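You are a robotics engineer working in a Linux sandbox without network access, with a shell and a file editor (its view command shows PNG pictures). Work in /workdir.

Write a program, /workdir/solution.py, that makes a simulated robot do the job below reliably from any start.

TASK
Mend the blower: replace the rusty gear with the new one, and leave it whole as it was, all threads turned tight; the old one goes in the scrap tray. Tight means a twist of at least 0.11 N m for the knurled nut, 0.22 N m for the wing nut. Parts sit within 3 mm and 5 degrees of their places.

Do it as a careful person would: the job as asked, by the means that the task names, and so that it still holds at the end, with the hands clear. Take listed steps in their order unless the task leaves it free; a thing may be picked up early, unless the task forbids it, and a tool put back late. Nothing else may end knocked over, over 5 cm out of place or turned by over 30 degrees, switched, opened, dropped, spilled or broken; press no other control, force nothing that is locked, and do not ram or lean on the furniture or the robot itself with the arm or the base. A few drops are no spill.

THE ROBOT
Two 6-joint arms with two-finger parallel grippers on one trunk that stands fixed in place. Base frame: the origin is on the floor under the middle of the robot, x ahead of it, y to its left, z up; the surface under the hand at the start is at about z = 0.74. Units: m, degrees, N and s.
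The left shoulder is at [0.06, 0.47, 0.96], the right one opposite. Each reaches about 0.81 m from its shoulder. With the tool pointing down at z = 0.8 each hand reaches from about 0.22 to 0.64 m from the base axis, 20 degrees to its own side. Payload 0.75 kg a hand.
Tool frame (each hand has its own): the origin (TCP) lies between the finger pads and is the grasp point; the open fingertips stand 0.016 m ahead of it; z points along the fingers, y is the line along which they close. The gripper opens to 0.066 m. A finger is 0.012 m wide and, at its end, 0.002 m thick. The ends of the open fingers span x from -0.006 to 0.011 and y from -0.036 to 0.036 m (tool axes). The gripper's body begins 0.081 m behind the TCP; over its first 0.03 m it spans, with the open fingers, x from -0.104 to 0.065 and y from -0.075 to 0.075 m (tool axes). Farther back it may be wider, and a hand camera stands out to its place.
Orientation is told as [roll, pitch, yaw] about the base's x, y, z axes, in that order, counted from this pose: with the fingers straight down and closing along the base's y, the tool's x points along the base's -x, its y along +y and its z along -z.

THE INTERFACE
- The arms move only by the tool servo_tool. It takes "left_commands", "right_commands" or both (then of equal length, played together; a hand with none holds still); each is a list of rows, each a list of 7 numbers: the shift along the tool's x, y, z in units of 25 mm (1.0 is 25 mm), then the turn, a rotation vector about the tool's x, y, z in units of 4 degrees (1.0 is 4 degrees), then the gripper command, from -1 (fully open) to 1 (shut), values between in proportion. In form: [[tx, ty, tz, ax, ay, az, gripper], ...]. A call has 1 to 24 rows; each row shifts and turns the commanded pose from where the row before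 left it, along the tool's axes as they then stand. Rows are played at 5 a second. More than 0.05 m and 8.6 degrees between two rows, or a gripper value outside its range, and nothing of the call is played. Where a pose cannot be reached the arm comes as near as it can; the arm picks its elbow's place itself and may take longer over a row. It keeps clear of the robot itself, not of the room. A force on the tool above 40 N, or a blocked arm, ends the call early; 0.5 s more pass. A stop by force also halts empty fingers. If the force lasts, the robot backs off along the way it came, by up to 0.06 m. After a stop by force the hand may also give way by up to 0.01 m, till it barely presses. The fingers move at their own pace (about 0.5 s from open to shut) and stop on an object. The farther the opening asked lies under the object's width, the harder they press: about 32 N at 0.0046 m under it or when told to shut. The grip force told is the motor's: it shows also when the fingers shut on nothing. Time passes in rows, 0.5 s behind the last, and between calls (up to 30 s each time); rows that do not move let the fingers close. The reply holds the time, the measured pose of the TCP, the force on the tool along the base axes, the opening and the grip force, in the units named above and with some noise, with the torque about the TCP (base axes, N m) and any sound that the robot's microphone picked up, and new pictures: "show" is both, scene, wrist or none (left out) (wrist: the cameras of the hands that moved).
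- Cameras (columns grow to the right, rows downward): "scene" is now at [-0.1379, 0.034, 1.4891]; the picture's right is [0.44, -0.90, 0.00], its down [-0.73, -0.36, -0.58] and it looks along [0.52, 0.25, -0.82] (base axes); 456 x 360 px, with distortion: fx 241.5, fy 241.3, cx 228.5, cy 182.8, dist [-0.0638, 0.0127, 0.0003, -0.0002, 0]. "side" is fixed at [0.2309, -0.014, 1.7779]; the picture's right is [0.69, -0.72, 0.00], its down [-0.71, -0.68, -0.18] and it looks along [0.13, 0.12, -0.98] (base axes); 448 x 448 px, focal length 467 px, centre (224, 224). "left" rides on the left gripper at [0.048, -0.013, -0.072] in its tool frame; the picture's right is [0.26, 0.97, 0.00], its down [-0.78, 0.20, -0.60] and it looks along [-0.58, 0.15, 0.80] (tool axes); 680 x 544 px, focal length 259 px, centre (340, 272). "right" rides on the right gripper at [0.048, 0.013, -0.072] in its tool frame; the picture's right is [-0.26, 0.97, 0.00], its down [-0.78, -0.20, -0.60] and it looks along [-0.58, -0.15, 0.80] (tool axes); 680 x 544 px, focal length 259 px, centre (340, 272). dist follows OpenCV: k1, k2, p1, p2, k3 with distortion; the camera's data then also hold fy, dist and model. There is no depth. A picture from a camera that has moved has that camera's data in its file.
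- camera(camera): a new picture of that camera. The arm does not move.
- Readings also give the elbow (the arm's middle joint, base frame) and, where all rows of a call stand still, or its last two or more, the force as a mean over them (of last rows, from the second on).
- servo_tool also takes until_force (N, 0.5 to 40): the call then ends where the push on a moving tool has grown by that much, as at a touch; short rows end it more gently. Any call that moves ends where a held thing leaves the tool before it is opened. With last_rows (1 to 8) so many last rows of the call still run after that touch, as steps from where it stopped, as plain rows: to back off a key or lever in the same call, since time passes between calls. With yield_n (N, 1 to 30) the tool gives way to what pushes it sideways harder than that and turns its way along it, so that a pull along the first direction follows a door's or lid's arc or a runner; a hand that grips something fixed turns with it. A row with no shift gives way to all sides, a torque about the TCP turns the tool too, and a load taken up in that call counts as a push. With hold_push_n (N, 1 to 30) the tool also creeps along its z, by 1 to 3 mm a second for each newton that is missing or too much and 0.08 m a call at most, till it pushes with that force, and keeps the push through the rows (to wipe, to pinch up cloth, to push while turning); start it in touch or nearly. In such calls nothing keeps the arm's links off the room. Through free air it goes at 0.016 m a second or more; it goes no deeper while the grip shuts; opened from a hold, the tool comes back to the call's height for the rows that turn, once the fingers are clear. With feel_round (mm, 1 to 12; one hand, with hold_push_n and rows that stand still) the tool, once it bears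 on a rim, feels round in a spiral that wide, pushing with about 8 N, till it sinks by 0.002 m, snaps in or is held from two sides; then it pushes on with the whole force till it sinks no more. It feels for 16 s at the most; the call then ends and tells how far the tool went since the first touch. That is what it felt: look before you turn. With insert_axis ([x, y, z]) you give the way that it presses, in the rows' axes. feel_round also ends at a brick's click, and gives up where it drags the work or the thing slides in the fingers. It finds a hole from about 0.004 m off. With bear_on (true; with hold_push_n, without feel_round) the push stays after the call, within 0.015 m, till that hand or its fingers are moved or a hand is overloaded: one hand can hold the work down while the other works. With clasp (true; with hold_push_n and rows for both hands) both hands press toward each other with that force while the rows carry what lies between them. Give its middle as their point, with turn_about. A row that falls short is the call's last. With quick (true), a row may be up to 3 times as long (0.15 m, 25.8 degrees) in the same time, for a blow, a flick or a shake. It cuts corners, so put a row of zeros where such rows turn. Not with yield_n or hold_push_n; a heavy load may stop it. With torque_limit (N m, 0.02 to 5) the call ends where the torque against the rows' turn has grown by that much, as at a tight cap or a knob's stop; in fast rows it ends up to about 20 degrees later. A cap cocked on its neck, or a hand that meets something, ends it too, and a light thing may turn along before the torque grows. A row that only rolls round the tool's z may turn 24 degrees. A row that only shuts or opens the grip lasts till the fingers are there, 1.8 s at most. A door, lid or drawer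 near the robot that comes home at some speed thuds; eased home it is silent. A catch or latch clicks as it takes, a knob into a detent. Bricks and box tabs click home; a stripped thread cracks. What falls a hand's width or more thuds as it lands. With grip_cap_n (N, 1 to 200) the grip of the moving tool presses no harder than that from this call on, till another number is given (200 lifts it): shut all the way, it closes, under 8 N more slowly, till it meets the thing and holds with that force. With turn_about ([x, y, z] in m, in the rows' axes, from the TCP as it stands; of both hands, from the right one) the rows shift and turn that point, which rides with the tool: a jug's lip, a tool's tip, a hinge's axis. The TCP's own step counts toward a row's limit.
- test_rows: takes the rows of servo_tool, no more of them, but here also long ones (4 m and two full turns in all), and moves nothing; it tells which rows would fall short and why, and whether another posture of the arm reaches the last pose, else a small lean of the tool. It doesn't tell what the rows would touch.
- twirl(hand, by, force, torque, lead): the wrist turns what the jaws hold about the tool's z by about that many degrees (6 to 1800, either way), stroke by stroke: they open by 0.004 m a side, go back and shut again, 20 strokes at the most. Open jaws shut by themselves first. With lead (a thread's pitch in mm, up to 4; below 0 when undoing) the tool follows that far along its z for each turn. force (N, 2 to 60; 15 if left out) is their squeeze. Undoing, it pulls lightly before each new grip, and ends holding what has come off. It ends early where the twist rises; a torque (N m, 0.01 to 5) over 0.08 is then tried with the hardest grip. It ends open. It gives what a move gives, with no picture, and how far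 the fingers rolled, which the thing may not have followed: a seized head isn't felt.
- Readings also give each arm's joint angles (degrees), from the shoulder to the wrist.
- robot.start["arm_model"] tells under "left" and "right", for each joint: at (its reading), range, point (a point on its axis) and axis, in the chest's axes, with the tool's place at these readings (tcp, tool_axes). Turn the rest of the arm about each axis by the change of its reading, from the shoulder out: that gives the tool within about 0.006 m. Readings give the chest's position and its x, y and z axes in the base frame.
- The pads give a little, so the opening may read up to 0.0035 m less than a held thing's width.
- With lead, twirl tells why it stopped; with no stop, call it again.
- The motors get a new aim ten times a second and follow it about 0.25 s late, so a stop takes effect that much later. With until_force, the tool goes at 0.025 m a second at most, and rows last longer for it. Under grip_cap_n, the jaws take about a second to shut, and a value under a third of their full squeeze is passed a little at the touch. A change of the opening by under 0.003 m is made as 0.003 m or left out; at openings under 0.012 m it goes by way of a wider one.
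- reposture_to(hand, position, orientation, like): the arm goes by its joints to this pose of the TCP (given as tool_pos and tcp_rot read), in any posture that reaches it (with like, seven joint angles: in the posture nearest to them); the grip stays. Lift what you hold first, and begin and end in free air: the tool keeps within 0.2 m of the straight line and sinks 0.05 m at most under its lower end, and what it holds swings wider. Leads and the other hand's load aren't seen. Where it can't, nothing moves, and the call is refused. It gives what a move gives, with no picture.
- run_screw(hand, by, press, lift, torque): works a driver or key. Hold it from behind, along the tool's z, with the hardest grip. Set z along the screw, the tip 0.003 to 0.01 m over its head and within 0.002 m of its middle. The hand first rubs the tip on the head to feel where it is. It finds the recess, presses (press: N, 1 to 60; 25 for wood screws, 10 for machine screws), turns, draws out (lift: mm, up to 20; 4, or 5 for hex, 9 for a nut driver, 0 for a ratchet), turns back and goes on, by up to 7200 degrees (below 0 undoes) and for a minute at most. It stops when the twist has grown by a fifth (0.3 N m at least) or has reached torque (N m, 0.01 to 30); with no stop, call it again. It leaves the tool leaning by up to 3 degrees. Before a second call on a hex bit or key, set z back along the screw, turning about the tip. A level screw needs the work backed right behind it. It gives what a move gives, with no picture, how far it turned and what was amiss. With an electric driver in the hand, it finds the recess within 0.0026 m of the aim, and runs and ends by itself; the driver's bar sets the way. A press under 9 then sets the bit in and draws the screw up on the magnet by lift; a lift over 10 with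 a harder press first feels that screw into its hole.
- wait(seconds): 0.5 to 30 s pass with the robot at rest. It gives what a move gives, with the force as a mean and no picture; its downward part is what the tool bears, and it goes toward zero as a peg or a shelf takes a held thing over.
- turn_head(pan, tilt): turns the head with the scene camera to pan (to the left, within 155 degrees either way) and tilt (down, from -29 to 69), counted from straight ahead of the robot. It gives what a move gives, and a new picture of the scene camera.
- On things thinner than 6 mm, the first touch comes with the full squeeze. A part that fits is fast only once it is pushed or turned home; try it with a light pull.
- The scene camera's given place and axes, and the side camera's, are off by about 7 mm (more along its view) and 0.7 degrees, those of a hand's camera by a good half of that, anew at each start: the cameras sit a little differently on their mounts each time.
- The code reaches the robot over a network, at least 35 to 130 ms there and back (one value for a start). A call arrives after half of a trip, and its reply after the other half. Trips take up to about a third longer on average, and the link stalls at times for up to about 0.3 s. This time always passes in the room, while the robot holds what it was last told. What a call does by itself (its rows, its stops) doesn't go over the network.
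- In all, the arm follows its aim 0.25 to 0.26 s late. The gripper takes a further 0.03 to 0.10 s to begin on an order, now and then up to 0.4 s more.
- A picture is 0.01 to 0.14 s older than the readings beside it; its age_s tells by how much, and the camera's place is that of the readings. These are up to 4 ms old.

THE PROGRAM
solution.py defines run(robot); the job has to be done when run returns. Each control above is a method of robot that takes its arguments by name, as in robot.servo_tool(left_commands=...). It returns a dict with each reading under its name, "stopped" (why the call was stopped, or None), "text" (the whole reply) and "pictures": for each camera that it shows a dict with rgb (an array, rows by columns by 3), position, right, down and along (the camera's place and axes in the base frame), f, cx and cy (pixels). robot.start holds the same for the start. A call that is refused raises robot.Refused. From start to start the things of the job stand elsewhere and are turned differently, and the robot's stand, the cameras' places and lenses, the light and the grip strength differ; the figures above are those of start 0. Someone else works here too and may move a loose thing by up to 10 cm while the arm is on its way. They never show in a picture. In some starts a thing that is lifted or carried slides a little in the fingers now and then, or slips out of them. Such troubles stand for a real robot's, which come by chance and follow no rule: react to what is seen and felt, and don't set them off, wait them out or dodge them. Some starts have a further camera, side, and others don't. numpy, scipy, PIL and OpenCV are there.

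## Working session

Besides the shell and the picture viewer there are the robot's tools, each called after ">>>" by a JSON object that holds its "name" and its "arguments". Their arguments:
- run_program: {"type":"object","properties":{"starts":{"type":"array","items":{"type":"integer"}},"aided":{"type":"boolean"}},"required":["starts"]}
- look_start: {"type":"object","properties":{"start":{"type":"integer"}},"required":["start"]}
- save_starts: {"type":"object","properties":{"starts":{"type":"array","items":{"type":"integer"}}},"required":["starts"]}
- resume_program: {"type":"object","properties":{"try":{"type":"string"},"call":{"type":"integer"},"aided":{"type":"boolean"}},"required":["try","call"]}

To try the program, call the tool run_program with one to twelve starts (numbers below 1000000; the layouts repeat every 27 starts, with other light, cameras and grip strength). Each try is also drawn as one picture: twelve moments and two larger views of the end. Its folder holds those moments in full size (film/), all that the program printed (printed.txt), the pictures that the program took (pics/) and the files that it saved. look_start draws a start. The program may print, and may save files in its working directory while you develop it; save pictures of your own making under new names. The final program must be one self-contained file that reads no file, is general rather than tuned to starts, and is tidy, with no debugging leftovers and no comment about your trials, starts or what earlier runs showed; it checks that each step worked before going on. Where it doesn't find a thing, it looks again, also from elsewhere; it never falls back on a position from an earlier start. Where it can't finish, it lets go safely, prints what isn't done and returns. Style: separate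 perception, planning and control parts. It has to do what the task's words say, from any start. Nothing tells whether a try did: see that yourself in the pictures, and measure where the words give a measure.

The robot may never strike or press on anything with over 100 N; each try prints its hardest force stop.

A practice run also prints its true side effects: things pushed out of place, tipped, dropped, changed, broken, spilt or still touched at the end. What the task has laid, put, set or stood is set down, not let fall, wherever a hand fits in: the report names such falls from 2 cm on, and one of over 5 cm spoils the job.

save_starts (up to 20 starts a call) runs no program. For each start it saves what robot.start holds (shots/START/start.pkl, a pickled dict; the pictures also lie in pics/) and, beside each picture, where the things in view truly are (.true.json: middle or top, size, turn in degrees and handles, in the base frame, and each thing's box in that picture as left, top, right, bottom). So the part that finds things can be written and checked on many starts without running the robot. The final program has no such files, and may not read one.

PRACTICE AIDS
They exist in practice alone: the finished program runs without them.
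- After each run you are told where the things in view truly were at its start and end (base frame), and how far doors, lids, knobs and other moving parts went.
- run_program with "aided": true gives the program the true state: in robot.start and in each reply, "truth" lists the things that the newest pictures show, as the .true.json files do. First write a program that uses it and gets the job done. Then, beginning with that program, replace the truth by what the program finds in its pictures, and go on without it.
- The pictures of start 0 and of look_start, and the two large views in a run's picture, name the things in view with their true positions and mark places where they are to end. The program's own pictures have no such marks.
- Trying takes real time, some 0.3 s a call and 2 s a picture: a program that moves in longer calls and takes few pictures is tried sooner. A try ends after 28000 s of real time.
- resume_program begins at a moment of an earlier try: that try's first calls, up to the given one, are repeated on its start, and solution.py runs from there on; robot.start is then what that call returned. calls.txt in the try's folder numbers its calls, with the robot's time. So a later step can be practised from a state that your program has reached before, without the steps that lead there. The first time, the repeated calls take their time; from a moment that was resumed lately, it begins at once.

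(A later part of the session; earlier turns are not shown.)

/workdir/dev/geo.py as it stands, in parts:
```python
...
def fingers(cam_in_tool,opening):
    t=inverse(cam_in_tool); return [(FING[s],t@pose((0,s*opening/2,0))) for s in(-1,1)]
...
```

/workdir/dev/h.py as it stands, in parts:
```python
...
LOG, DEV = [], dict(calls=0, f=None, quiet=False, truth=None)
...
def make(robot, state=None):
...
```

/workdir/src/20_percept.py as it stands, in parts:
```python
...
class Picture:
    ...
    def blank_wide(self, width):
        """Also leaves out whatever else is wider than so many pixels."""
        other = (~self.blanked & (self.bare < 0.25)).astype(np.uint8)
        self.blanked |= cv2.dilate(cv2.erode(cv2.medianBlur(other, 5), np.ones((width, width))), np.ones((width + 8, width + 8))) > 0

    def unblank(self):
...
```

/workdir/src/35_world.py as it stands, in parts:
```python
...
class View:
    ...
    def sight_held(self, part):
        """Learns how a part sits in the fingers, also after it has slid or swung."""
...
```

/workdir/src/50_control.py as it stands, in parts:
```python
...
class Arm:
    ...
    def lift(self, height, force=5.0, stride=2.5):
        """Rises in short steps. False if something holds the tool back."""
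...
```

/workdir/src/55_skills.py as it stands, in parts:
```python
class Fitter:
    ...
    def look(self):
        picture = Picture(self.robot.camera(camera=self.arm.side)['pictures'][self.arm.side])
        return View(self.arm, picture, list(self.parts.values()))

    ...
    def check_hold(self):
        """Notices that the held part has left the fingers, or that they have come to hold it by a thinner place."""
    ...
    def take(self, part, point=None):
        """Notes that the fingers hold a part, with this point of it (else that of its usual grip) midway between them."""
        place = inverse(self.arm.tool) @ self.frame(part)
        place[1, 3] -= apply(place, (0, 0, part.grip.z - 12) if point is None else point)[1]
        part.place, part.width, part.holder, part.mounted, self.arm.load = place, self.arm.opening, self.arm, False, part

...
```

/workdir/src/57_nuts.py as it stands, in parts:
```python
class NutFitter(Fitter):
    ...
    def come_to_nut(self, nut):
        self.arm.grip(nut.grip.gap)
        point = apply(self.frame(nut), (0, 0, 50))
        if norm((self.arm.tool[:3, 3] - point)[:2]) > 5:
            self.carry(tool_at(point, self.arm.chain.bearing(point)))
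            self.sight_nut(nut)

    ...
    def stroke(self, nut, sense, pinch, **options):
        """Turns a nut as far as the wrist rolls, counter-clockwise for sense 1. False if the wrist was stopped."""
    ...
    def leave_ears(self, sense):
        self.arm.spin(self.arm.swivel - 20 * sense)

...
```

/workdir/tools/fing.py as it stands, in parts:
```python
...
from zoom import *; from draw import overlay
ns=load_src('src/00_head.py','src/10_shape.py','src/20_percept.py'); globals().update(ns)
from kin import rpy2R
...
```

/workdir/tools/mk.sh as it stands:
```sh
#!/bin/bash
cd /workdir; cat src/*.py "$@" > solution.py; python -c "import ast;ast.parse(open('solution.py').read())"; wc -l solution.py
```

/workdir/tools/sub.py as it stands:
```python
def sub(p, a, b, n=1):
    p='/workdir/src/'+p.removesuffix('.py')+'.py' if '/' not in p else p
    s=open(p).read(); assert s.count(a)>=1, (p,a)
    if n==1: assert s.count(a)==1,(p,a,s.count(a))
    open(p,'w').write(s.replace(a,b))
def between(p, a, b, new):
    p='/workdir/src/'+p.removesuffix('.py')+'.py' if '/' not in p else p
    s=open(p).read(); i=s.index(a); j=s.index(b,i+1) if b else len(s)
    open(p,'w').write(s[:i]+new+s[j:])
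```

```bash
cd /workdir; cat src/57_nuts* src/60_job*; cat dev/h.py dev/full.py; cat tools/srch3.py; cat /tmp/bl.py
```

```text
class NutFitter(Fitter):
    """Also runs nuts off and on. A wing nut is turned by its ears, and pinched only where it is nearly loose."""

    EAR_SLACK = {1: 36.0, -1: 50.0}

    def sight_nut(self, nut):
        """Learns how far up its stud a nut is, and where its ears stand."""
        view, expected = self.watch(), nut.place
        turns = [(0, 0, angle) for angle in range(-90, 90, 6)] if nut.period else [(0, 0, 0)]
        if not view.sight(nut, (0.5, 0.5, 1.0), (0.5, 0.5, 5), turns=turns):
            raise Trouble(f'the {nut.name} is not on its thread')
        seen = nut.place
        nut.place = upright(*nut.seat[:2, 3], (expected[2, 3] + seen[2, 3]) / 2, yaw_of(seen))
        nut.unwound += wrap(yaw_of(seen) - yaw_of(expected), 180) if nut.period else 0.0

    def come_to_nut(self, nut):
        self.arm.grip(nut.grip.gap)
        point = apply(self.frame(nut), (0, 0, 50))
        if norm((self.arm.tool[:3, 3] - point)[:2]) > 5:
            self.carry(tool_at(point, self.arm.chain.bearing(point)))
            self.sight_nut(nut)

    def approach_nut(self, nut, sense, pinch):
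        """Brings the open fingers round a nut, with the wrist rolled back for a stroke in this sense."""
        arm, start = self.arm, -sense * SWIVEL_LIMIT

        def target(height):
            return arm.chain.reachable(tool_at(apply(self.frame(nut), (0, 0, height)), heading_of(arm.tool)))

        def astride():
            return start + sense * (sense * (arm.swivel + yaw_of(self.frame(nut)) - heading_of(arm.tool) - start) % 180)

        arm.grip(nut.grip.gap if pinch else 26)
        if nut.period:
            arm.travel(target(48), 12)
            for _ in range(3):
                arm.spin(astride())
                self.sight_nut(nut)
                if abs(wrap(astride() - arm.swivel, 180)) < (6 if pinch else 15):
                    break
        else:
            arm.spin(start)
            self.sight_nut(nut)
        if pinch:
            arm.lower(target(nut.grip.z))
            arm.settle(target(nut.grip.z), 0.8, 1.3)
        else:
            arm.travel(target(28), 8)
            arm.settle(target(26), 1.5, 3)
        if norm(arm.miss(target(nut.grip.z if pinch else 26))[:3]) > (3 if pinch else 5):
            raise Trouble(f'the hand did not get down to the {nut.name}')

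    def turn_nut(self, nut, swivel, slack=0.0, **options):
        """Rolls the wrist to this swivel; the nut follows after the slack. False if the wrist was stopped."""
        before = self.arm.swivel
        done = self.arm.spin(swivel, **options)
        angle = math.copysign(max(abs(self.arm.swivel - before) - slack, 0), swivel - before)
        nut.place, nut.unwound = nut.place @ upright(0, 0, angle / 360 * THREAD_PITCH, angle), nut.unwound + angle
        return done

    def stroke(self, nut, sense, pinch, **options):
        """Turns a nut as far as the wrist rolls, counter-clockwise for sense 1. False if the wrist was stopped."""
        self.approach_nut(nut, sense, pinch)
        if pinch:
            self.close_on(nut)
        self.arm.ease()
        ahead = sense * wrap(yaw_of(self.frame(nut)) - heading_of(self.arm.tool), 180)
        return self.turn_nut(nut, sense * SWIVEL_LIMIT, 0 if pinch else self.EAR_SLACK[sense] + ahead, **options)

    def leave_ears(self, sense):
        self.arm.spin(self.arm.swivel - 20 * sense)

    def unscrew(self, nut):
        """Ends with the nut in the fingers."""
        arm = self.arm
        self.come_to_nut(nut)
        for _ in range(24):
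            pinch = not nut.period or nut.unwound > 4.6 * 360
            self.stroke(nut, 1, pinch)
            if not pinch:
                self.leave_ears(1)
            elif nut.unwound > 5.8 * 360:
                place = nut.place
                self.take(nut)
                free = arm.lift(10, 4, 1.5)
                self.check_hold()
                if free and self.look().sight_held(nut):
                    return
                arm.ease()
                self.release(place, True)
        raise Trouble(f'the {nut.name} does not come off')

    def start_nut(self, nut):
        """Sets the held nut on its stud and turns it until a light pull shows that the thread has caught."""
        arm, housing = self.arm, self.arm.calibration.housing
        heading = arm.heading_for(apply(housing @ nut.seat, (0, 0, 30)), SWIVEL_LIMIT - 2)
        goal = nut.seat @ upright(0, 0, 0, heading - heading_of(arm.tool) + yaw_of(self.frame(nut)) - yaw_of(housing))
        for offset in SEARCH_OFFSETS[:5]:
            self.come_over(goal)
            self.line_up(goal, nut.gates[0] + 3)
            arm.lower(pose((*offset, 0)) @ self.over_seat(goal, nut.seat[2, 3] + 7), 4, 4, 1.5)
            arm.ease(4)
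            turned = arm.spin(-SWIVEL_LIMIT, torque_limit=nut.tight)
            caught = not arm.lift(6, 4, 1.5)
            self.check_hold()
            if caught:
                arm.ease()
            if caught and turned:
                return self.release_on_pins()
            arm.spin(SWIVEL_LIMIT - 2)
        raise Trouble(f'the {nut.name} does not catch its thread')

    def tighten(self, nut):
        """Turns on in small steps until the wrist bears twice the twist that counts as tight, beyond its friction."""
        arm = self.arm
        while arm.swivel > -SWIVEL_LIMIT:
            self.turn_nut(nut, -arm.chain.roll_sign * arm.aim[5] - 2)
            if arm.torque[2] > 2 * nut.tight + 0.08:
                return True
            if arm.stop:
                break
        return False

    def screw_down(self, nut):
        """Runs a started nut down its thread and tightens it."""
        arm, pinch = self.arm, not nut.period
        self.come_to_nut(nut)
        for _ in range(24):
            near = nut.place[2, 3] - nut.seat[2, 3] < 2.2
            tight = not self.stroke(nut, -1, pinch, rate=8 if near else 24, torque_limit=nut.tight) and self.tighten(nut)
            if not pinch:
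                self.leave_ears(-1)
            if tight:
                arm.grip(nut.grip.gap)
                arm.rise(30)
                self.sight_nut(nut)
                if nut.place[2, 3] - nut.seat[2, 3] > 2:
                    raise Trouble(f'the {nut.name} has seized above its seat')
                return
        raise Trouble(f'the {nut.name} does not get tight')


# ======================================================================================
# The job
# ======================================================================================

class Job:
    """The steps in their order. Each one starts from whatever state an earlier attempt has left."""

    ATTEMPTS = 5

    def __init__(self, robot):
        self.robot, self.fitter = robot, NutFitter(robot)
        self.parts = parts = self.fitter.parts
        stack = [parts[key] for key in ('knurl', 'crank', 'inner', 'outer', 'bridge', 'wheel')]
        self.steps = [('find the blower', self.fitter.survey)]
        self.steps += [(f'take off the {part.name}', partial(self.strip, part)) for part in stack + [parts['rusty']]]
        self.steps += [(f'put on the {part.name}', partial(self.fasten if part.tight else self.build, part))
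                       for part in [parts['new']] + stack[::-1]]
        self.steps += [('put the rusty gear in the scrap tray', self.scrap), ('clear the hands', self.fitter.go_home)]

    def arm_for(self, part):
        return choose_arm(self.fitter.arms, self.fitter.housing, part)

    def strip(self, part):
        fitter, tray = self.fitter, self.parts['tray']
        if not part.mounted:
            return
        fitter.use(self.arm_for(part))
        if part.tight:
            fitter.unscrew(part)
        else:
            fitter.take_off(part)
        fitter.park(self.arm_for(tray) if part is self.parts['rusty'] else None)

    def seated(self, part):
        """Whether a part was last seen well within the distance and the angle allowed from its seat."""
        miss = difference(part.place, part.seat)
        return part.mounted and norm(miss[:3]) < 2.6 and (part.period < 360 or abs(miss[5]) < 3)

    def build(self, part):
        fitter, arm = self.fitter, self.arm_for(part)
        if part.mounted and not self.seated(part):
            fitter.use(arm)
            fitter.take_off(part)
            fitter.park()
        if not part.mounted:
            fitting_turn = fitter.square_turn(arm) if part is self.parts['crank'] else 0.0
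            fitter.fetch(part, arm)
            fitter.put_on(part, fitting_turn)
        if not self.seated(part):
            raise Trouble(f'the {part.name} is not on its seat')

    def fasten(self, nut):
        fitter, arm = self.fitter, self.arm_for(nut)
        if not nut.mounted:
            fitter.fetch(nut, arm)
            fitter.start_nut(nut)
        fitter.use(arm)
        fitter.screw_down(nut)

    def scrap(self):
        fitter, gear, tray = self.fitter, self.parts['rusty'], self.parts['tray']
        fitter.locate(tray, self.arm_for(tray))
        if not lies_in_tray(gear, tray):
            fitter.fetch(gear, fitter.arm)
            if not fitter.find(tray):
                raise Trouble('the scrap tray is gone')
            fitter.set_down(choose_yaw(fitter.arm, gear, raised(tray.place, TRAY_FLOOR), fitter.obstacles()))
        if not (fitter.look_closely(tray, 14) and lies_in_tray(gear, tray) and fitter.look().sight_loose(gear)):
            raise Trouble('the rusty gear is not in the scrap tray')

    def attempt(self, step):
        """Tries a step until it works. False if it does not."""
        for attempt in range(self.ATTEMPTS):
            try:
                if attempt:
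                    self.fitter.recover()
                step()
                return True
            except (Trouble, self.robot.Refused, np.linalg.LinAlgError) as trouble:
                print(f'Trouble: {trouble}.')
        return False

    def give_up(self):
        """Sets down what the hand holds and withdraws it."""
        self.fitter.fallen = None
        if self.fitter.arm:
            self.attempt(self.fitter.recover)
            self.attempt(self.fitter.go_home)

    def run(self):
        while self.steps and self.attempt(self.steps[0][1]):
            print(f'Done: {self.steps.pop(0)[0]}.')
        if self.steps:
            self.give_up()
            print('Not done: ' + '; '.join(name for name, _ in self.steps) + '.')


def run(robot):
    Job(robot).run()


# ---- development harness ----
import pickle, time, os, traceback
np.set_printoptions(precision=2, suppress=True, linewidth=200)
import builtins
TRACE = open('trace.txt', 'w'); PLAYS = []
def print(*a, **k):
    builtins.print(*a, file=TRACE, flush=True)
    if a and str(a[0]).startswith(('Trouble', 'Not done', 'Traceback', 'RESULT')): builtins.print(*a)
LOG, DEV = [], dict(calls=0, f=None, quiet=False, truth=None)
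class Proxy:
    def __init__(s, robot): s._r = robot; s.start = robot.start; s.Refused = robot.Refused; s.last = robot.start
    def __getattr__(s, name):
        def call(**kw):
            DEV['calls'] += 1
            r = getattr(s._r, name)(**kw); s.last = r if 'time_s' in r else s.last
            if r.get('truth') is not None and name == 'camera': DEV['truth'] = r['truth']
            if name == 'servo_tool':
                ex = [l for l in r['text'].split('\n') if not l.startswith(('left_', 'right_', 'chest', 'head', 'time', 'ok')) and l.strip()]
                ex = [l for l in ex if not l.startswith(('left joints', 'right joints', 'stops so far', 'stopped in'))]
                if r['stopped'] or ex: print('   [%d]' % DEV['calls'], (r['stopped'] or '')[:110], ex)
            return r
        return call
def hframe(f, T): return difference(inverse(f.arm.calibration.housing) @ T, np.eye(4))
def where(f):
    A = f.arm
    return 'tool %s sw %.0f lean %.1f op %.1f push %.1f Tz %.2f' % (hframe(f, A.tool)[:3].round(1), A.swivel, 180 - tilt_of(A.tool), A.opening, A.push, A.torque[2])
def truth(name):
    t = DEV['truth']; t = t if isinstance(t, list) else (t or {}).get('things', [])
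    return [(x.get('centre'), x.get('yaw'), x.get('tilt'), x.get('foot_top_z')) for x in t if x['name'] == name]
def wrap_method(cls, name, after=None, before=None):
    old = getattr(cls, name)
    def new(self, *a, **k):
        if before: before(self, *a, **k)
        t = time.process_time(); r = old(self, *a, **k)
        if after: after(self, r, time.process_time() - t, *a, **k)
        return r
    setattr(cls, name, new)
def log_view(v):
    c = v.calibration
    ok, jpg = cv2.imencode('.png', v.picture.rgb.astype(np.uint8))
    v.index = len(LOG)
    LOG.append(dict(call=DEV['calls'], png=jpg, lens=(v.picture.focal, v.picture.centre), side=v.arm.side, housing=v.housing, tool=v.tool, base=v.base, opening=v.opening, truth=DEV['truth'],
                    parts={k: v.carrier(p) @ p.place for k, p in DEV['f'].parts.items() if p.place is not None}, tipped=[k for k, p in DEV['f'].parts.items() if p.tipped], held=[k for k, p in DEV['f'].parts.items() if p.holder]))
def relog(v):
    e = LOG[v.index]; e.update(housing=v.housing, tool=v.tool, base=v.base, parts={k: v.carrier(p) @ p.place for k, p in DEV['f'].parts.items() if p.place is not None})
wrap_method(View, '__init__', lambda v, r, t, *a: log_view(v))
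def a_fit_housing(v, fit, t, doubt):
    d = difference(fit.pose, v.housing); R = v.housing[:3, :3].T
    print('   #%d housing doubt %g sup %.2f len %d' % (v.index, doubt, fit.support, fit.length), (R @ d[:3]).round(1), (R @ d[3:]).round(1), 'cpu %.1f' % t)
wrap_method(View, 'fit_housing', a_fit_housing)
wrap_method(View, 'sight_housing', lambda v, r, t: relog(v))
def a_fit_part(v, fit, t, part, guess, prior): DEV.setdefault('fits', []).append(fit)
wrap_method(View, 'fit_part', a_fit_part)
def b_sight(v, part, *a, **k): DEV['fits'] = []; DEV['was'] = v.carrier(part) @ part.place
def a_sight(v, r, t, part, *a, **k):
    relog(v); fit = max(DEV['fits'], key=lambda fit: fit.length * fit.support)
    d = difference(fit.pose, DEV['was']); R = fit.pose[:3, :3].T; h = inverse(v.housing) @ fit.pose
    print('   #%d %s%s%s sup %.2f len %d col %.2f d' % (v.index, part.name, ' (held)' if part.holder else '', '' if r else ' REJECTED', fit.support, fit.length, v.match(part, [fit.pose], np.zeros((1, 3)))[0]), (R @ d[:3]).round(1), (R @ d[3:]).round(1), 'at', h[:3, 3].round(1), 'yaw %.1f tilt %.1f' % (yaw_of(h), tilt_of(h)))
wrap_method(View, 'best_fit', a_sight, b_sight)
wrap_method(View, 'search', lambda v, r, t, part, *a: (relog(v), print('   #%d search' % v.index, part.name, r, '%.2f' % DEV['score'], part.place[:2, 3] if r else '', 'cpu %.1f' % t)))
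_best_match = best_match
def best_match(*a, **k):
    r = _best_match(*a, **k); DEV['score'] = r[0]; return r
def a_move(name):
    def after(A, r, t, target, *a, **k):
        n = DEV['calls'] - DEV['c0'][name]
        if A.calibration is not None and not DEV['quiet']: print('    %s %s n=%d miss' % (name, r, n), A.miss(target)[[0, 1, 2, 5]].round(1), where(DEV['f']))
    def before(A, *a, **k): DEV.setdefault('c0', {})[name] = DEV['calls']
    wrap_method(Arm, name, after, before)
for n in ('lower', 'settle'): a_move(n)
wrap_method(Arm, 'lift', lambda A, r, t, *a, **k: print('    lift', r, where(DEV['f'])))
def announce(cls, name):
    wrap_method(cls, name, before=lambda f, *a, **k: print(' %s' % name, *[getattr(x, 'name', getattr(x, 'side', x)) for x in a if not isinstance(x, np.ndarray)], '[call %d t %.0f]' % (DEV['calls'], f.robot.last['time_s'])))
for n in ('calibrate', 'find', 'grasp', 'park', 'put_on', 'pass_gate', 'recover', 'find_fallen', 'pinch', 'set_down'): announce(Fitter, n)
for n in ('start_nut', 'screw_down', 'unscrew', 'tighten'): announce(NutFitter, n)
wrap_method(NutFitter, 'turn_nut', lambda f, r, t, nut, *a, **k: print('  unwound %.0f' % nut.unwound, where(f), 'z %.1f' % hframe(f, f.frame(nut))[2]))
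wrap_method(Arm, 'grip', lambda A, r, t, gap: gap == 0 and print('    grip %.1f sq %.1f' % (A.opening, A.squeeze)))
def near_truth(part, frame):
    c = apply(frame, part.middle); t = sorted(truth('wing nut' if 'wing' in part.name else part.name), key=lambda x: norm(np.array(x[0]) * 1000 - c))
    return 'true: off %s tilt %s' % ((np.array(t[0][0]) * 1000 - c).round(), t[0][2]) if t else 'no truth'
def a_rfit(R, r, t, frame): DEV['rfits'].append(r)
wrap_method(Recogniser, 'fit', a_rfit)
def a_rec(R, r, t, point):
    for v, _ in R.views: relog(v)
    if not DEV['rfits']: return print('   recognise: nothing')
    s, frame, good = max(DEV['rfits'], key=lambda fit: fit[0])
    print('   #%d recognise' % R.views[1][0].index, R.part.name, r, 'score %.1f tilt %.0f at' % (s, tilt_of(frame)), apply(frame, R.part.middle).round(), near_truth(R.part, frame), 'cpu %.0f' % t)
wrap_method(Recogniser, 'recognise', a_rec, lambda R, point: DEV.update(rfits=[]))
_choose_pinch = choose_pinch
def choose_pinch(arm, part, obstacles, tried):
    p = _choose_pinch(arm, part, obstacles, tried)
    if p:
        place = inverse(p.tool) @ part.place; T = stance(part, place)
        print('   plan point', p.point.round(), 'gap %d lean %d put %d resid %d q' % (p.gap, 180 - tilt_of(p.tool), 180 - tilt_of(T), tilt_of(T @ place)), arm.joints_for(p.tool).round())
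    return p
wrap_method(Fitter, 'let_go', before=lambda f, on_pins=False: f.held.tipped and print('   letting go tilt %.0f' % tilt_of(f.frame(f.held)), where(f), near_truth(f.held, f.frame(f.held))))
def flush():
    pickle.dump(LOG, open('log.pkl', 'wb')); pickle.dump(PLAYS, open('plays.pkl', 'wb'))
def save(f, name):
    d = dict(calls=DEV['calls'], model=f.robot.start['arm_model'], chest=f.robot.start['chest position'], housing=f.housing, arm=f.arm and f.arm.side, table=(f.table.bare, f.table.leaflet),
             arms={A.side: dict(aim=A.aim, known=A.aim_known, gap=A.gap, senses=A.senses, cal=A.calibration and {k: v for k, v in A.calibration.__dict__.items() if k != 'chain'}) for A in f.arms},
             parts={k: (p.place, p.mounted, p.holder and p.holder.side) for k, p in f.parts.items()}, unwound={k: p.unwound for k, p in f.parts.items()}, tipped={k: (p.tipped, p.width) for k, p in f.parts.items()}, left=DEV.get('job') and len(DEV['job'].steps), fallen=[k for k, p in f.parts.items() if p is f.fallen], extra={k: v for k, v in f.__dict__.items() if isinstance(v, (int, float))})
    pickle.dump(d, open(name + '.state', 'wb')); print('SAVED', name, 'call', DEV['calls'], 't', f.robot.last['time_s'])
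def make(robot, state=None):
    R = Proxy(robot)
    if state:
        d = pickle.load(open(state, 'rb')); R.start = dict(R.start); R.start['arm_model'] = d['model']; R.start['chest position'] = d['chest']; DEV['calls'] = d['calls']
    job = DEV['job'] = Job(R); DEV['f'] = f = job.fitter
    if state:
        arms = {A.side: A for A in f.arms}; f.housing, f.arm = d['housing'], arms.get(d['arm']); f.table.bare, f.table.leaflet = d['table']; f.__dict__.update(d['extra'])
        for s, a in d['arms'].items():
            A = arms[s]; A.aim, A.gap, A.senses, A.aim_known = a['aim'], a['gap'], a['senses'], a.get('known', True)
            if a['cal']: A.calibration = Calibration(A.chain, np.eye(4), np.eye(4)); A.calibration.__dict__.update(a['cal'])
        for k, (place, mounted, holder) in d['parts'].items():
            k = k.split()[0]; p = f.parts[k]; p.unwound = d.get('unwound', {}).get(k, 0); p.place, p.mounted, p.holder = place, mounted, arms.get(holder)
            p.tipped, p.width = d.get('tipped', {}).get(k, (False, p.grip.width if p.grip else 0))
            if holder: arms[holder].load = p
        if d.get('left'): job.steps = job.steps[-d['left']:]
        for k in d.get('fallen', []): f.fallen = f.parts[k]
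    return f
def guarded(body):
    def run(robot):
        try: body(robot)
        except Exception: print(traceback.format_exc()); save(DEV['f'], 'fail')
        flush()
    return run
def trace_steps():
    def before(A, aims, **k): DEV['j0'] = A.joints.copy(); DEV['a0'] = A.aim.copy(); DEV['t0'] = A.tool
    def after(A, r, t, aims, **k):
        print('      n%d daim' % len(aims), (aims[-1] - DEV['a0']).round(2), 'dq', (A.joints - DEV['j0']).round(2), 'lead', (A.aim - A.joints).round(2), 'push %.1f' % A.push)
    wrap_method(Arm, 'play', after, before)
_attempt = Job.attempt
def attempt(job, step):
    if job.steps and step is job.steps[0][1]: save(job.fitter, 's%02d' % (17 - len(job.steps)))
    return _attempt(job, step)
Job.attempt = attempt
def b_recover(f): DEV['n'] = DEV.get('n', 0) + 1; save(f, 't%02d' % DEV['n']); flush()
wrap_method(Fitter, 'recover', before=b_recover)
wrap_method(Fitter, 'survey', lambda f, r, t: print(' survey', f.housing[:2, 3], '%.0f' % yaw_of(f.housing), {k: p.place is not None and p.place[:2, 3] for k, p in f.parts.items() if not p.mounted}, 'cpu %.1f' % t))
def b_play(A, aims, **k): DEV['p0'] = (A.aim.copy(), A.joints.copy())
def a_play(A, r, t, aims, **k):
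    PLAYS.append(dict(call=DEV['calls'], side=A.side, aim0=DEV['p0'][0], q0=DEV['p0'][1], aims=np.array(aims), q=A.joints.copy(), force=A.force, torque=A.torque, ok=r, opt=k, load=A.load and A.load.name,
                      by=[fr.name for fr in traceback.extract_stack(limit=7) if fr.name != 'new']))
wrap_method(Arm, 'play', a_play, b_play)
@guarded
def run(robot):
    f = make(robot); job = DEV['job']
    job.ATTEMPTS = 3
    job.run()
import sys,time; sys.path.insert(0,'/workdir/tools')
from srch2 import *
a,b=map(int,sys.argv[1:3]); seen={}
bm=ns['best_match']; S=[0]
def bm2(*x,**k):
    r=bm(*x,**k); S[0]=r[0]; return r
ns['best_match']=bm2; wide=Picture.blank_wide
todo=[]
for run,i,name,score,at,e in cases():
    key=[k for k,p in P.items() if p.name==name][0]
    T=[x for x in e['truth'] or [] if x['name']==('wing nut' if 'wing' in name else name)]
    if 'wing' in name:
        other=inverse(e['base'])@e['parts']['inner' if key=='outer' else 'outer']
        T=[x for x in T if norm(np.array(x['centre'])*1000-other[:3,3])>22]
    if not T or T[0]['centre'][2]<0.7: continue
    seen[run,key]=seen.get((run,key),0)+1
    if seen[run,key]<=(4 if 'wing' in name else 1): todo.append((run,i,key,T[0],e))
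for run,i,key,T,e in todo[a::b]:
    part=P[key]; c=np.array(T['centre'])*1000; out=[]
    v=view(e,P); v.calibration=Cal(); v.calibration.housing=inverse(e['base'])@e['housing']
    for k,p in P.items(): p.tipped=k in e.get('tipped',[])
    px=v.picture.project(apply(e['base'],c)); hid=np.isfinite(cast(v.carried(),np.zeros(3),unit(apply(e['base'],[c])))[0][0]) or not v.picture.inside(px,5)
    if hid: continue
    for w in (0,1):
        Picture.blank_wide=wide if w else lambda s,x:None
        part.tipped=True; part.place=None
        r=v.search(part,c+(30,-20,0),210,lambda p:(p[:,0]>195)&(p[:,0]<690))
        out.append('%.2f off %3.0f'%(S[0],norm((apply(part.place,part.middle)-c)[:2]) if r else -1))
    print(run,i,key,T['tilt'],c.round(),out,flush=True)
import sys; sys.path.insert(0,'tools')
from srch2 import *
ims=[]
for run,i,key in [('057_start0',85,'outer'),('057_start0',88,'outer'),('057_start1',76,'outer'),('057_start5',93,'outer'),('057_start5',96,'outer'),('057_start5',99,'outer')]:
    e=load(run)[i]; v=view(e,P); v.calibration=Cal(); v.calibration.housing=inverse(e['base'])@e['housing']; part=P[key]; part.tipped=True; part.place=None
    T=[x for x in e['truth'] if x['name']=='wing nut']; other=inverse(e['base'])@e['parts']['inner']; T=[x for x in T if norm(np.array(x['centre'])*1000-other[:3,3])>22]; c=np.array(T[0]['centre'])*1000
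    ub=Picture.unblank; Picture.unblank=lambda s:None
    v.search(part,c+(30,-20,0),210,lambda p:(p[:,0]>195)&(p[:,0]<690)); Picture.unblank=ub
    im=v.picture.rgb.astype(np.uint8)[...,::-1].copy(); m=cv2.cvtColor((v.picture.maps[MATERIAL['steel']]*255).astype(np.uint8),cv2.COLOR_GRAY2BGR)
    for x in(im,m):
        cv2.circle(x,tuple(v.picture.project(apply(e['base'],c)).astype(int)),28,(0,255,0),1); cv2.circle(x,tuple(v.picture.project(apply(e['base']@part.place,part.middle)).astype(int)),28,(0,0,255),1)
    ims.append(cv2.resize(np.hstack([im,m]),None,fx=.62,fy=.62,interpolation=cv2.INTER_AREA))
cv2.imwrite('out/a.png',np.vstack([np.hstack(ims[i:i+2]) for i in(0,2,4)]))
```

```bash
cd /workdir; cp -r src old/src_w12; cat > /tmp/e1.py <<'EOF'
from sub import *
sub('57_nuts', '''        arm = self.arm
        self.come_to_nut(nut)
        for _ in range(24):
            pinch = not nut.period or nut.unwound > 4.6 * 360
            self.stroke(nut, 1, pinch)
            if not pinch:
                self.leave_ears(1)
            elif nut.unwound > 5.8 * 360:
                place = nut.place
                self.take(nut)
                free = arm.lift(10, 4, 1.5)
                self.check_hold()
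                if free and self.look().sight_held(nut):
                    return
''', '''        arm, jammed = self.arm, nut.unwound > 5.8 * 360
        self.come_to_nut(nut)
        for _ in range(24):
            pinch = not nut.period or nut.unwound > 4.6 * 360
            if jammed:
                self.stroke(nut, -1, pinch, torque_limit=nut.tight)
            jammed = not self.stroke(nut, 1, pinch, **{'torque_limit': 0.25} if nut.unwound > 5 * 360 else {})
            if not pinch:
                self.leave_ears(1)
            elif nut.unwound > 5.8 * 360 and not jammed:
                place = nut.place
                self.take(nut)
                free = arm.lift(10, 4, 1.5)
                self.check_hold()
                if free:
                    return
''')
sub('57_nuts', '''"""Ends with the nut in the fingers."""''', '''"""Ends with the nut in the fingers. One that has dropped back or jams is first run on a little."""''')
sub('20_percept', '''        """Also leaves out whatever else is wider than so many pixels."""
        other = (~self.blanked & (self.bare < 0.25)).astype(np.uint8)
        self.blanked |= cv2.dilate(cv2.erode(cv2.medianBlur(other, 5), np.ones((width, width))), np.ones((width + 8, width + 8))) > 0
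''', '''        """Also leaves out whatever else is wider than so many pixels, with its corners and fringes."""
        other = cv2.medianBlur((~self.blanked & (self.bare < 0.25)).astype(np.uint8), 5)
        wide = cv2.morphologyEx(other, cv2.MORPH_OPEN, np.ones((width, width)))
        for _ in range(width // 2):
            wide = cv2.dilate(wide, np.ones((5, 5))) & other
        self.blanked |= cv2.dilate(wide, np.ones((9, 9))) > 0
''')
EOF
PYTHONPATH=tools python /tmp/e1.py; tools/mk.sh; (python tools/srch3.py 0 2 & python tools/srch3.py 1 2; wait) | sort
```

```text
2271 solution.py
056_start0 15 knurl 0 [531. 327. 748.] ['0.80 off  11', '0.80 off  11']
056_start0 34 crank 87 [490. 375. 755.] ['0.60 off  10', '0.60 off  10']
056_start1 15 knurl 0 [426. 364. 748.] ['0.78 off  12', '0.78 off  12']
056_start2 15 knurl 0 [384. 300. 748.] ['0.70 off   2', '0.70 off   2']
056_start3 15 knurl 0 [435. 231. 748.] ['0.67 off   5', '0.67 off   5']
056_start3 34 crank 0 [416. 299. 769.] ['0.51 off   5', '0.51 off   5']
057_start0 15 knurl 90 [581. 417. 755.] ['0.70 off  14', '0.70 off  14']
057_start0 29 crank 0 [555. 394. 769.] ['0.71 off  15', '0.71 off  15']
057_start0 56 inner 101 [343. 277. 747.] ['0.68 off   7', '0.68 off   7']
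057_start0 82 outer 114 [523. 172. 797.] ['0.52 off 155', '0.48 off  11']
057_start0 85 outer 114 [523. 172. 797.] ['0.47 off 216', '0.43 off   5']
057_start0 88 outer 114 [523. 172. 797.] ['0.48 off 189', '0.48 off 189']
057_start1 105 rusty 17 [409. 437. 763.] ['0.59 off  10', '0.59 off  10']
057_start1 121 new 126 [491. 102. 806.] ['0.61 off  10', '0.61 off  10']
057_start1 15 knurl 0 [392. 247. 748.] ['0.75 off   9', '0.75 off   9']
057_start1 21 crank 87 [344. 307. 755.] ['0.57 off  10', '0.56 off  10']
057_start1 58 inner 0 [360. 239. 752.] ['0.53 off   8', '0.53 off   8']
057_start1 76 outer 0 [449. 369. 752.] ['0.52 off  11', '0.52 off  11']
057_start1 82 bridge 180 [508. 301. 744.] ['0.65 off   7', '0.65 off   7']
057_start1 88 wheel 4 [457. 340. 784.] ['0.54 off   8', '0.54 off   8']
057_start2 15 knurl 0 [427. 291. 748.] ['0.77 off   6', '0.77 off   6']
057_start2 21 crank 87 [365. 257. 755.] ['0.61 off   7', '0.61 off   7']
057_start3 102 inner 114 [350. 258. 747.] ['0.73 off   1', '0.73 off   1']
057_start3 110 inner 114 [355. 353. 747.] ['0.59 off   4', '0.59 off   4']
057_start3 118 inner 0 [348. 351. 752.] ['0.52 off   1', '0.52 off   1']
057_start3 145 outer 101 [443. 225. 747.] ['0.62 off   4', '0.62 off   4']
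057_start3 15 knurl 180 [485. 205. 748.] ['0.63 off   4', '0.63 off   4']
057_start3 153 outer 0 [403. 409. 752.] ['0.53 off 165', '0.49 off   6']
057_start3 159 bridge 147 [426. 326. 754.] ['0.47 off   7', '0.47 off   7']
057_start3 184 wheel 0 [350. 426. 774.] ['0.79 off   4', '0.79 off   4']
057_start3 190 rusty 12 [373. 466. 761.] ['0.64 off   7', '0.64 off   7']
057_start3 214 new 0 [418. 234. 757.] ['0.74 off   5', '0.74 off   5']
057_start3 54 crank 87 [420. 302. 755.] ['0.61 off   7', '0.61 off   7']
057_start3 97 inner 114 [350. 258. 747.] ['0.75 off   1', '0.75 off   1']
057_start5 102 outer 30 [402. 222. 767.] ['0.48 off 175', '0.30 off  -1']
057_start5 288 bridge 0 [392. 382. 744.] ['0.80 off   5', '0.80 off   5']
057_start5 294 wheel 8 [481. 331. 778.] ['0.72 off   6', '0.72 off   6']
057_start5 300 rusty 127 [542. 337. 756.] ['0.54 off   8', '0.54 off   8']
057_start5 54 crank 0 [381. 210. 769.] ['0.68 off   5', '0.68 off   5']
057_start5 73 inner 0 [324. 232. 752.] ['0.60 off   7', '0.60 off   7']
057_start5 93 outer 30 [402. 222. 767.] ['0.46 off 134', '0.39 off 245']
057_start5 96 outer 30 [402. 222. 767.] ['0.47 off 249', '0.13 off  -1']
057_start5 99 outer 30 [402. 222. 767.] ['0.47 off 144', '0.14 off  -1']
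057_start7 15 knurl 0 [273. 288. 748.] ['0.49 off   4', '0.49 off   4']
057_start7 21 crank 0 [347. 230. 769.] ['0.68 off   7', '0.68 off   7']
057_start7 39 inner 0 [365. 320. 752.] ['0.65 off   5', '0.65 off   5']
```

```bash
cd /workdir; cat > dev/full.py <<'EOF'
@guarded
def run(robot):
    f = make(robot); job = DEV['job']
    job.run()
EOF
tools/mk.sh dev/h.py dev/full.py; du -sh runs; df -h . | tail -1
```

```text
2421 solution.py
7.2G	runs
/dev/vda        252G  9.2G   72G  12% /
```

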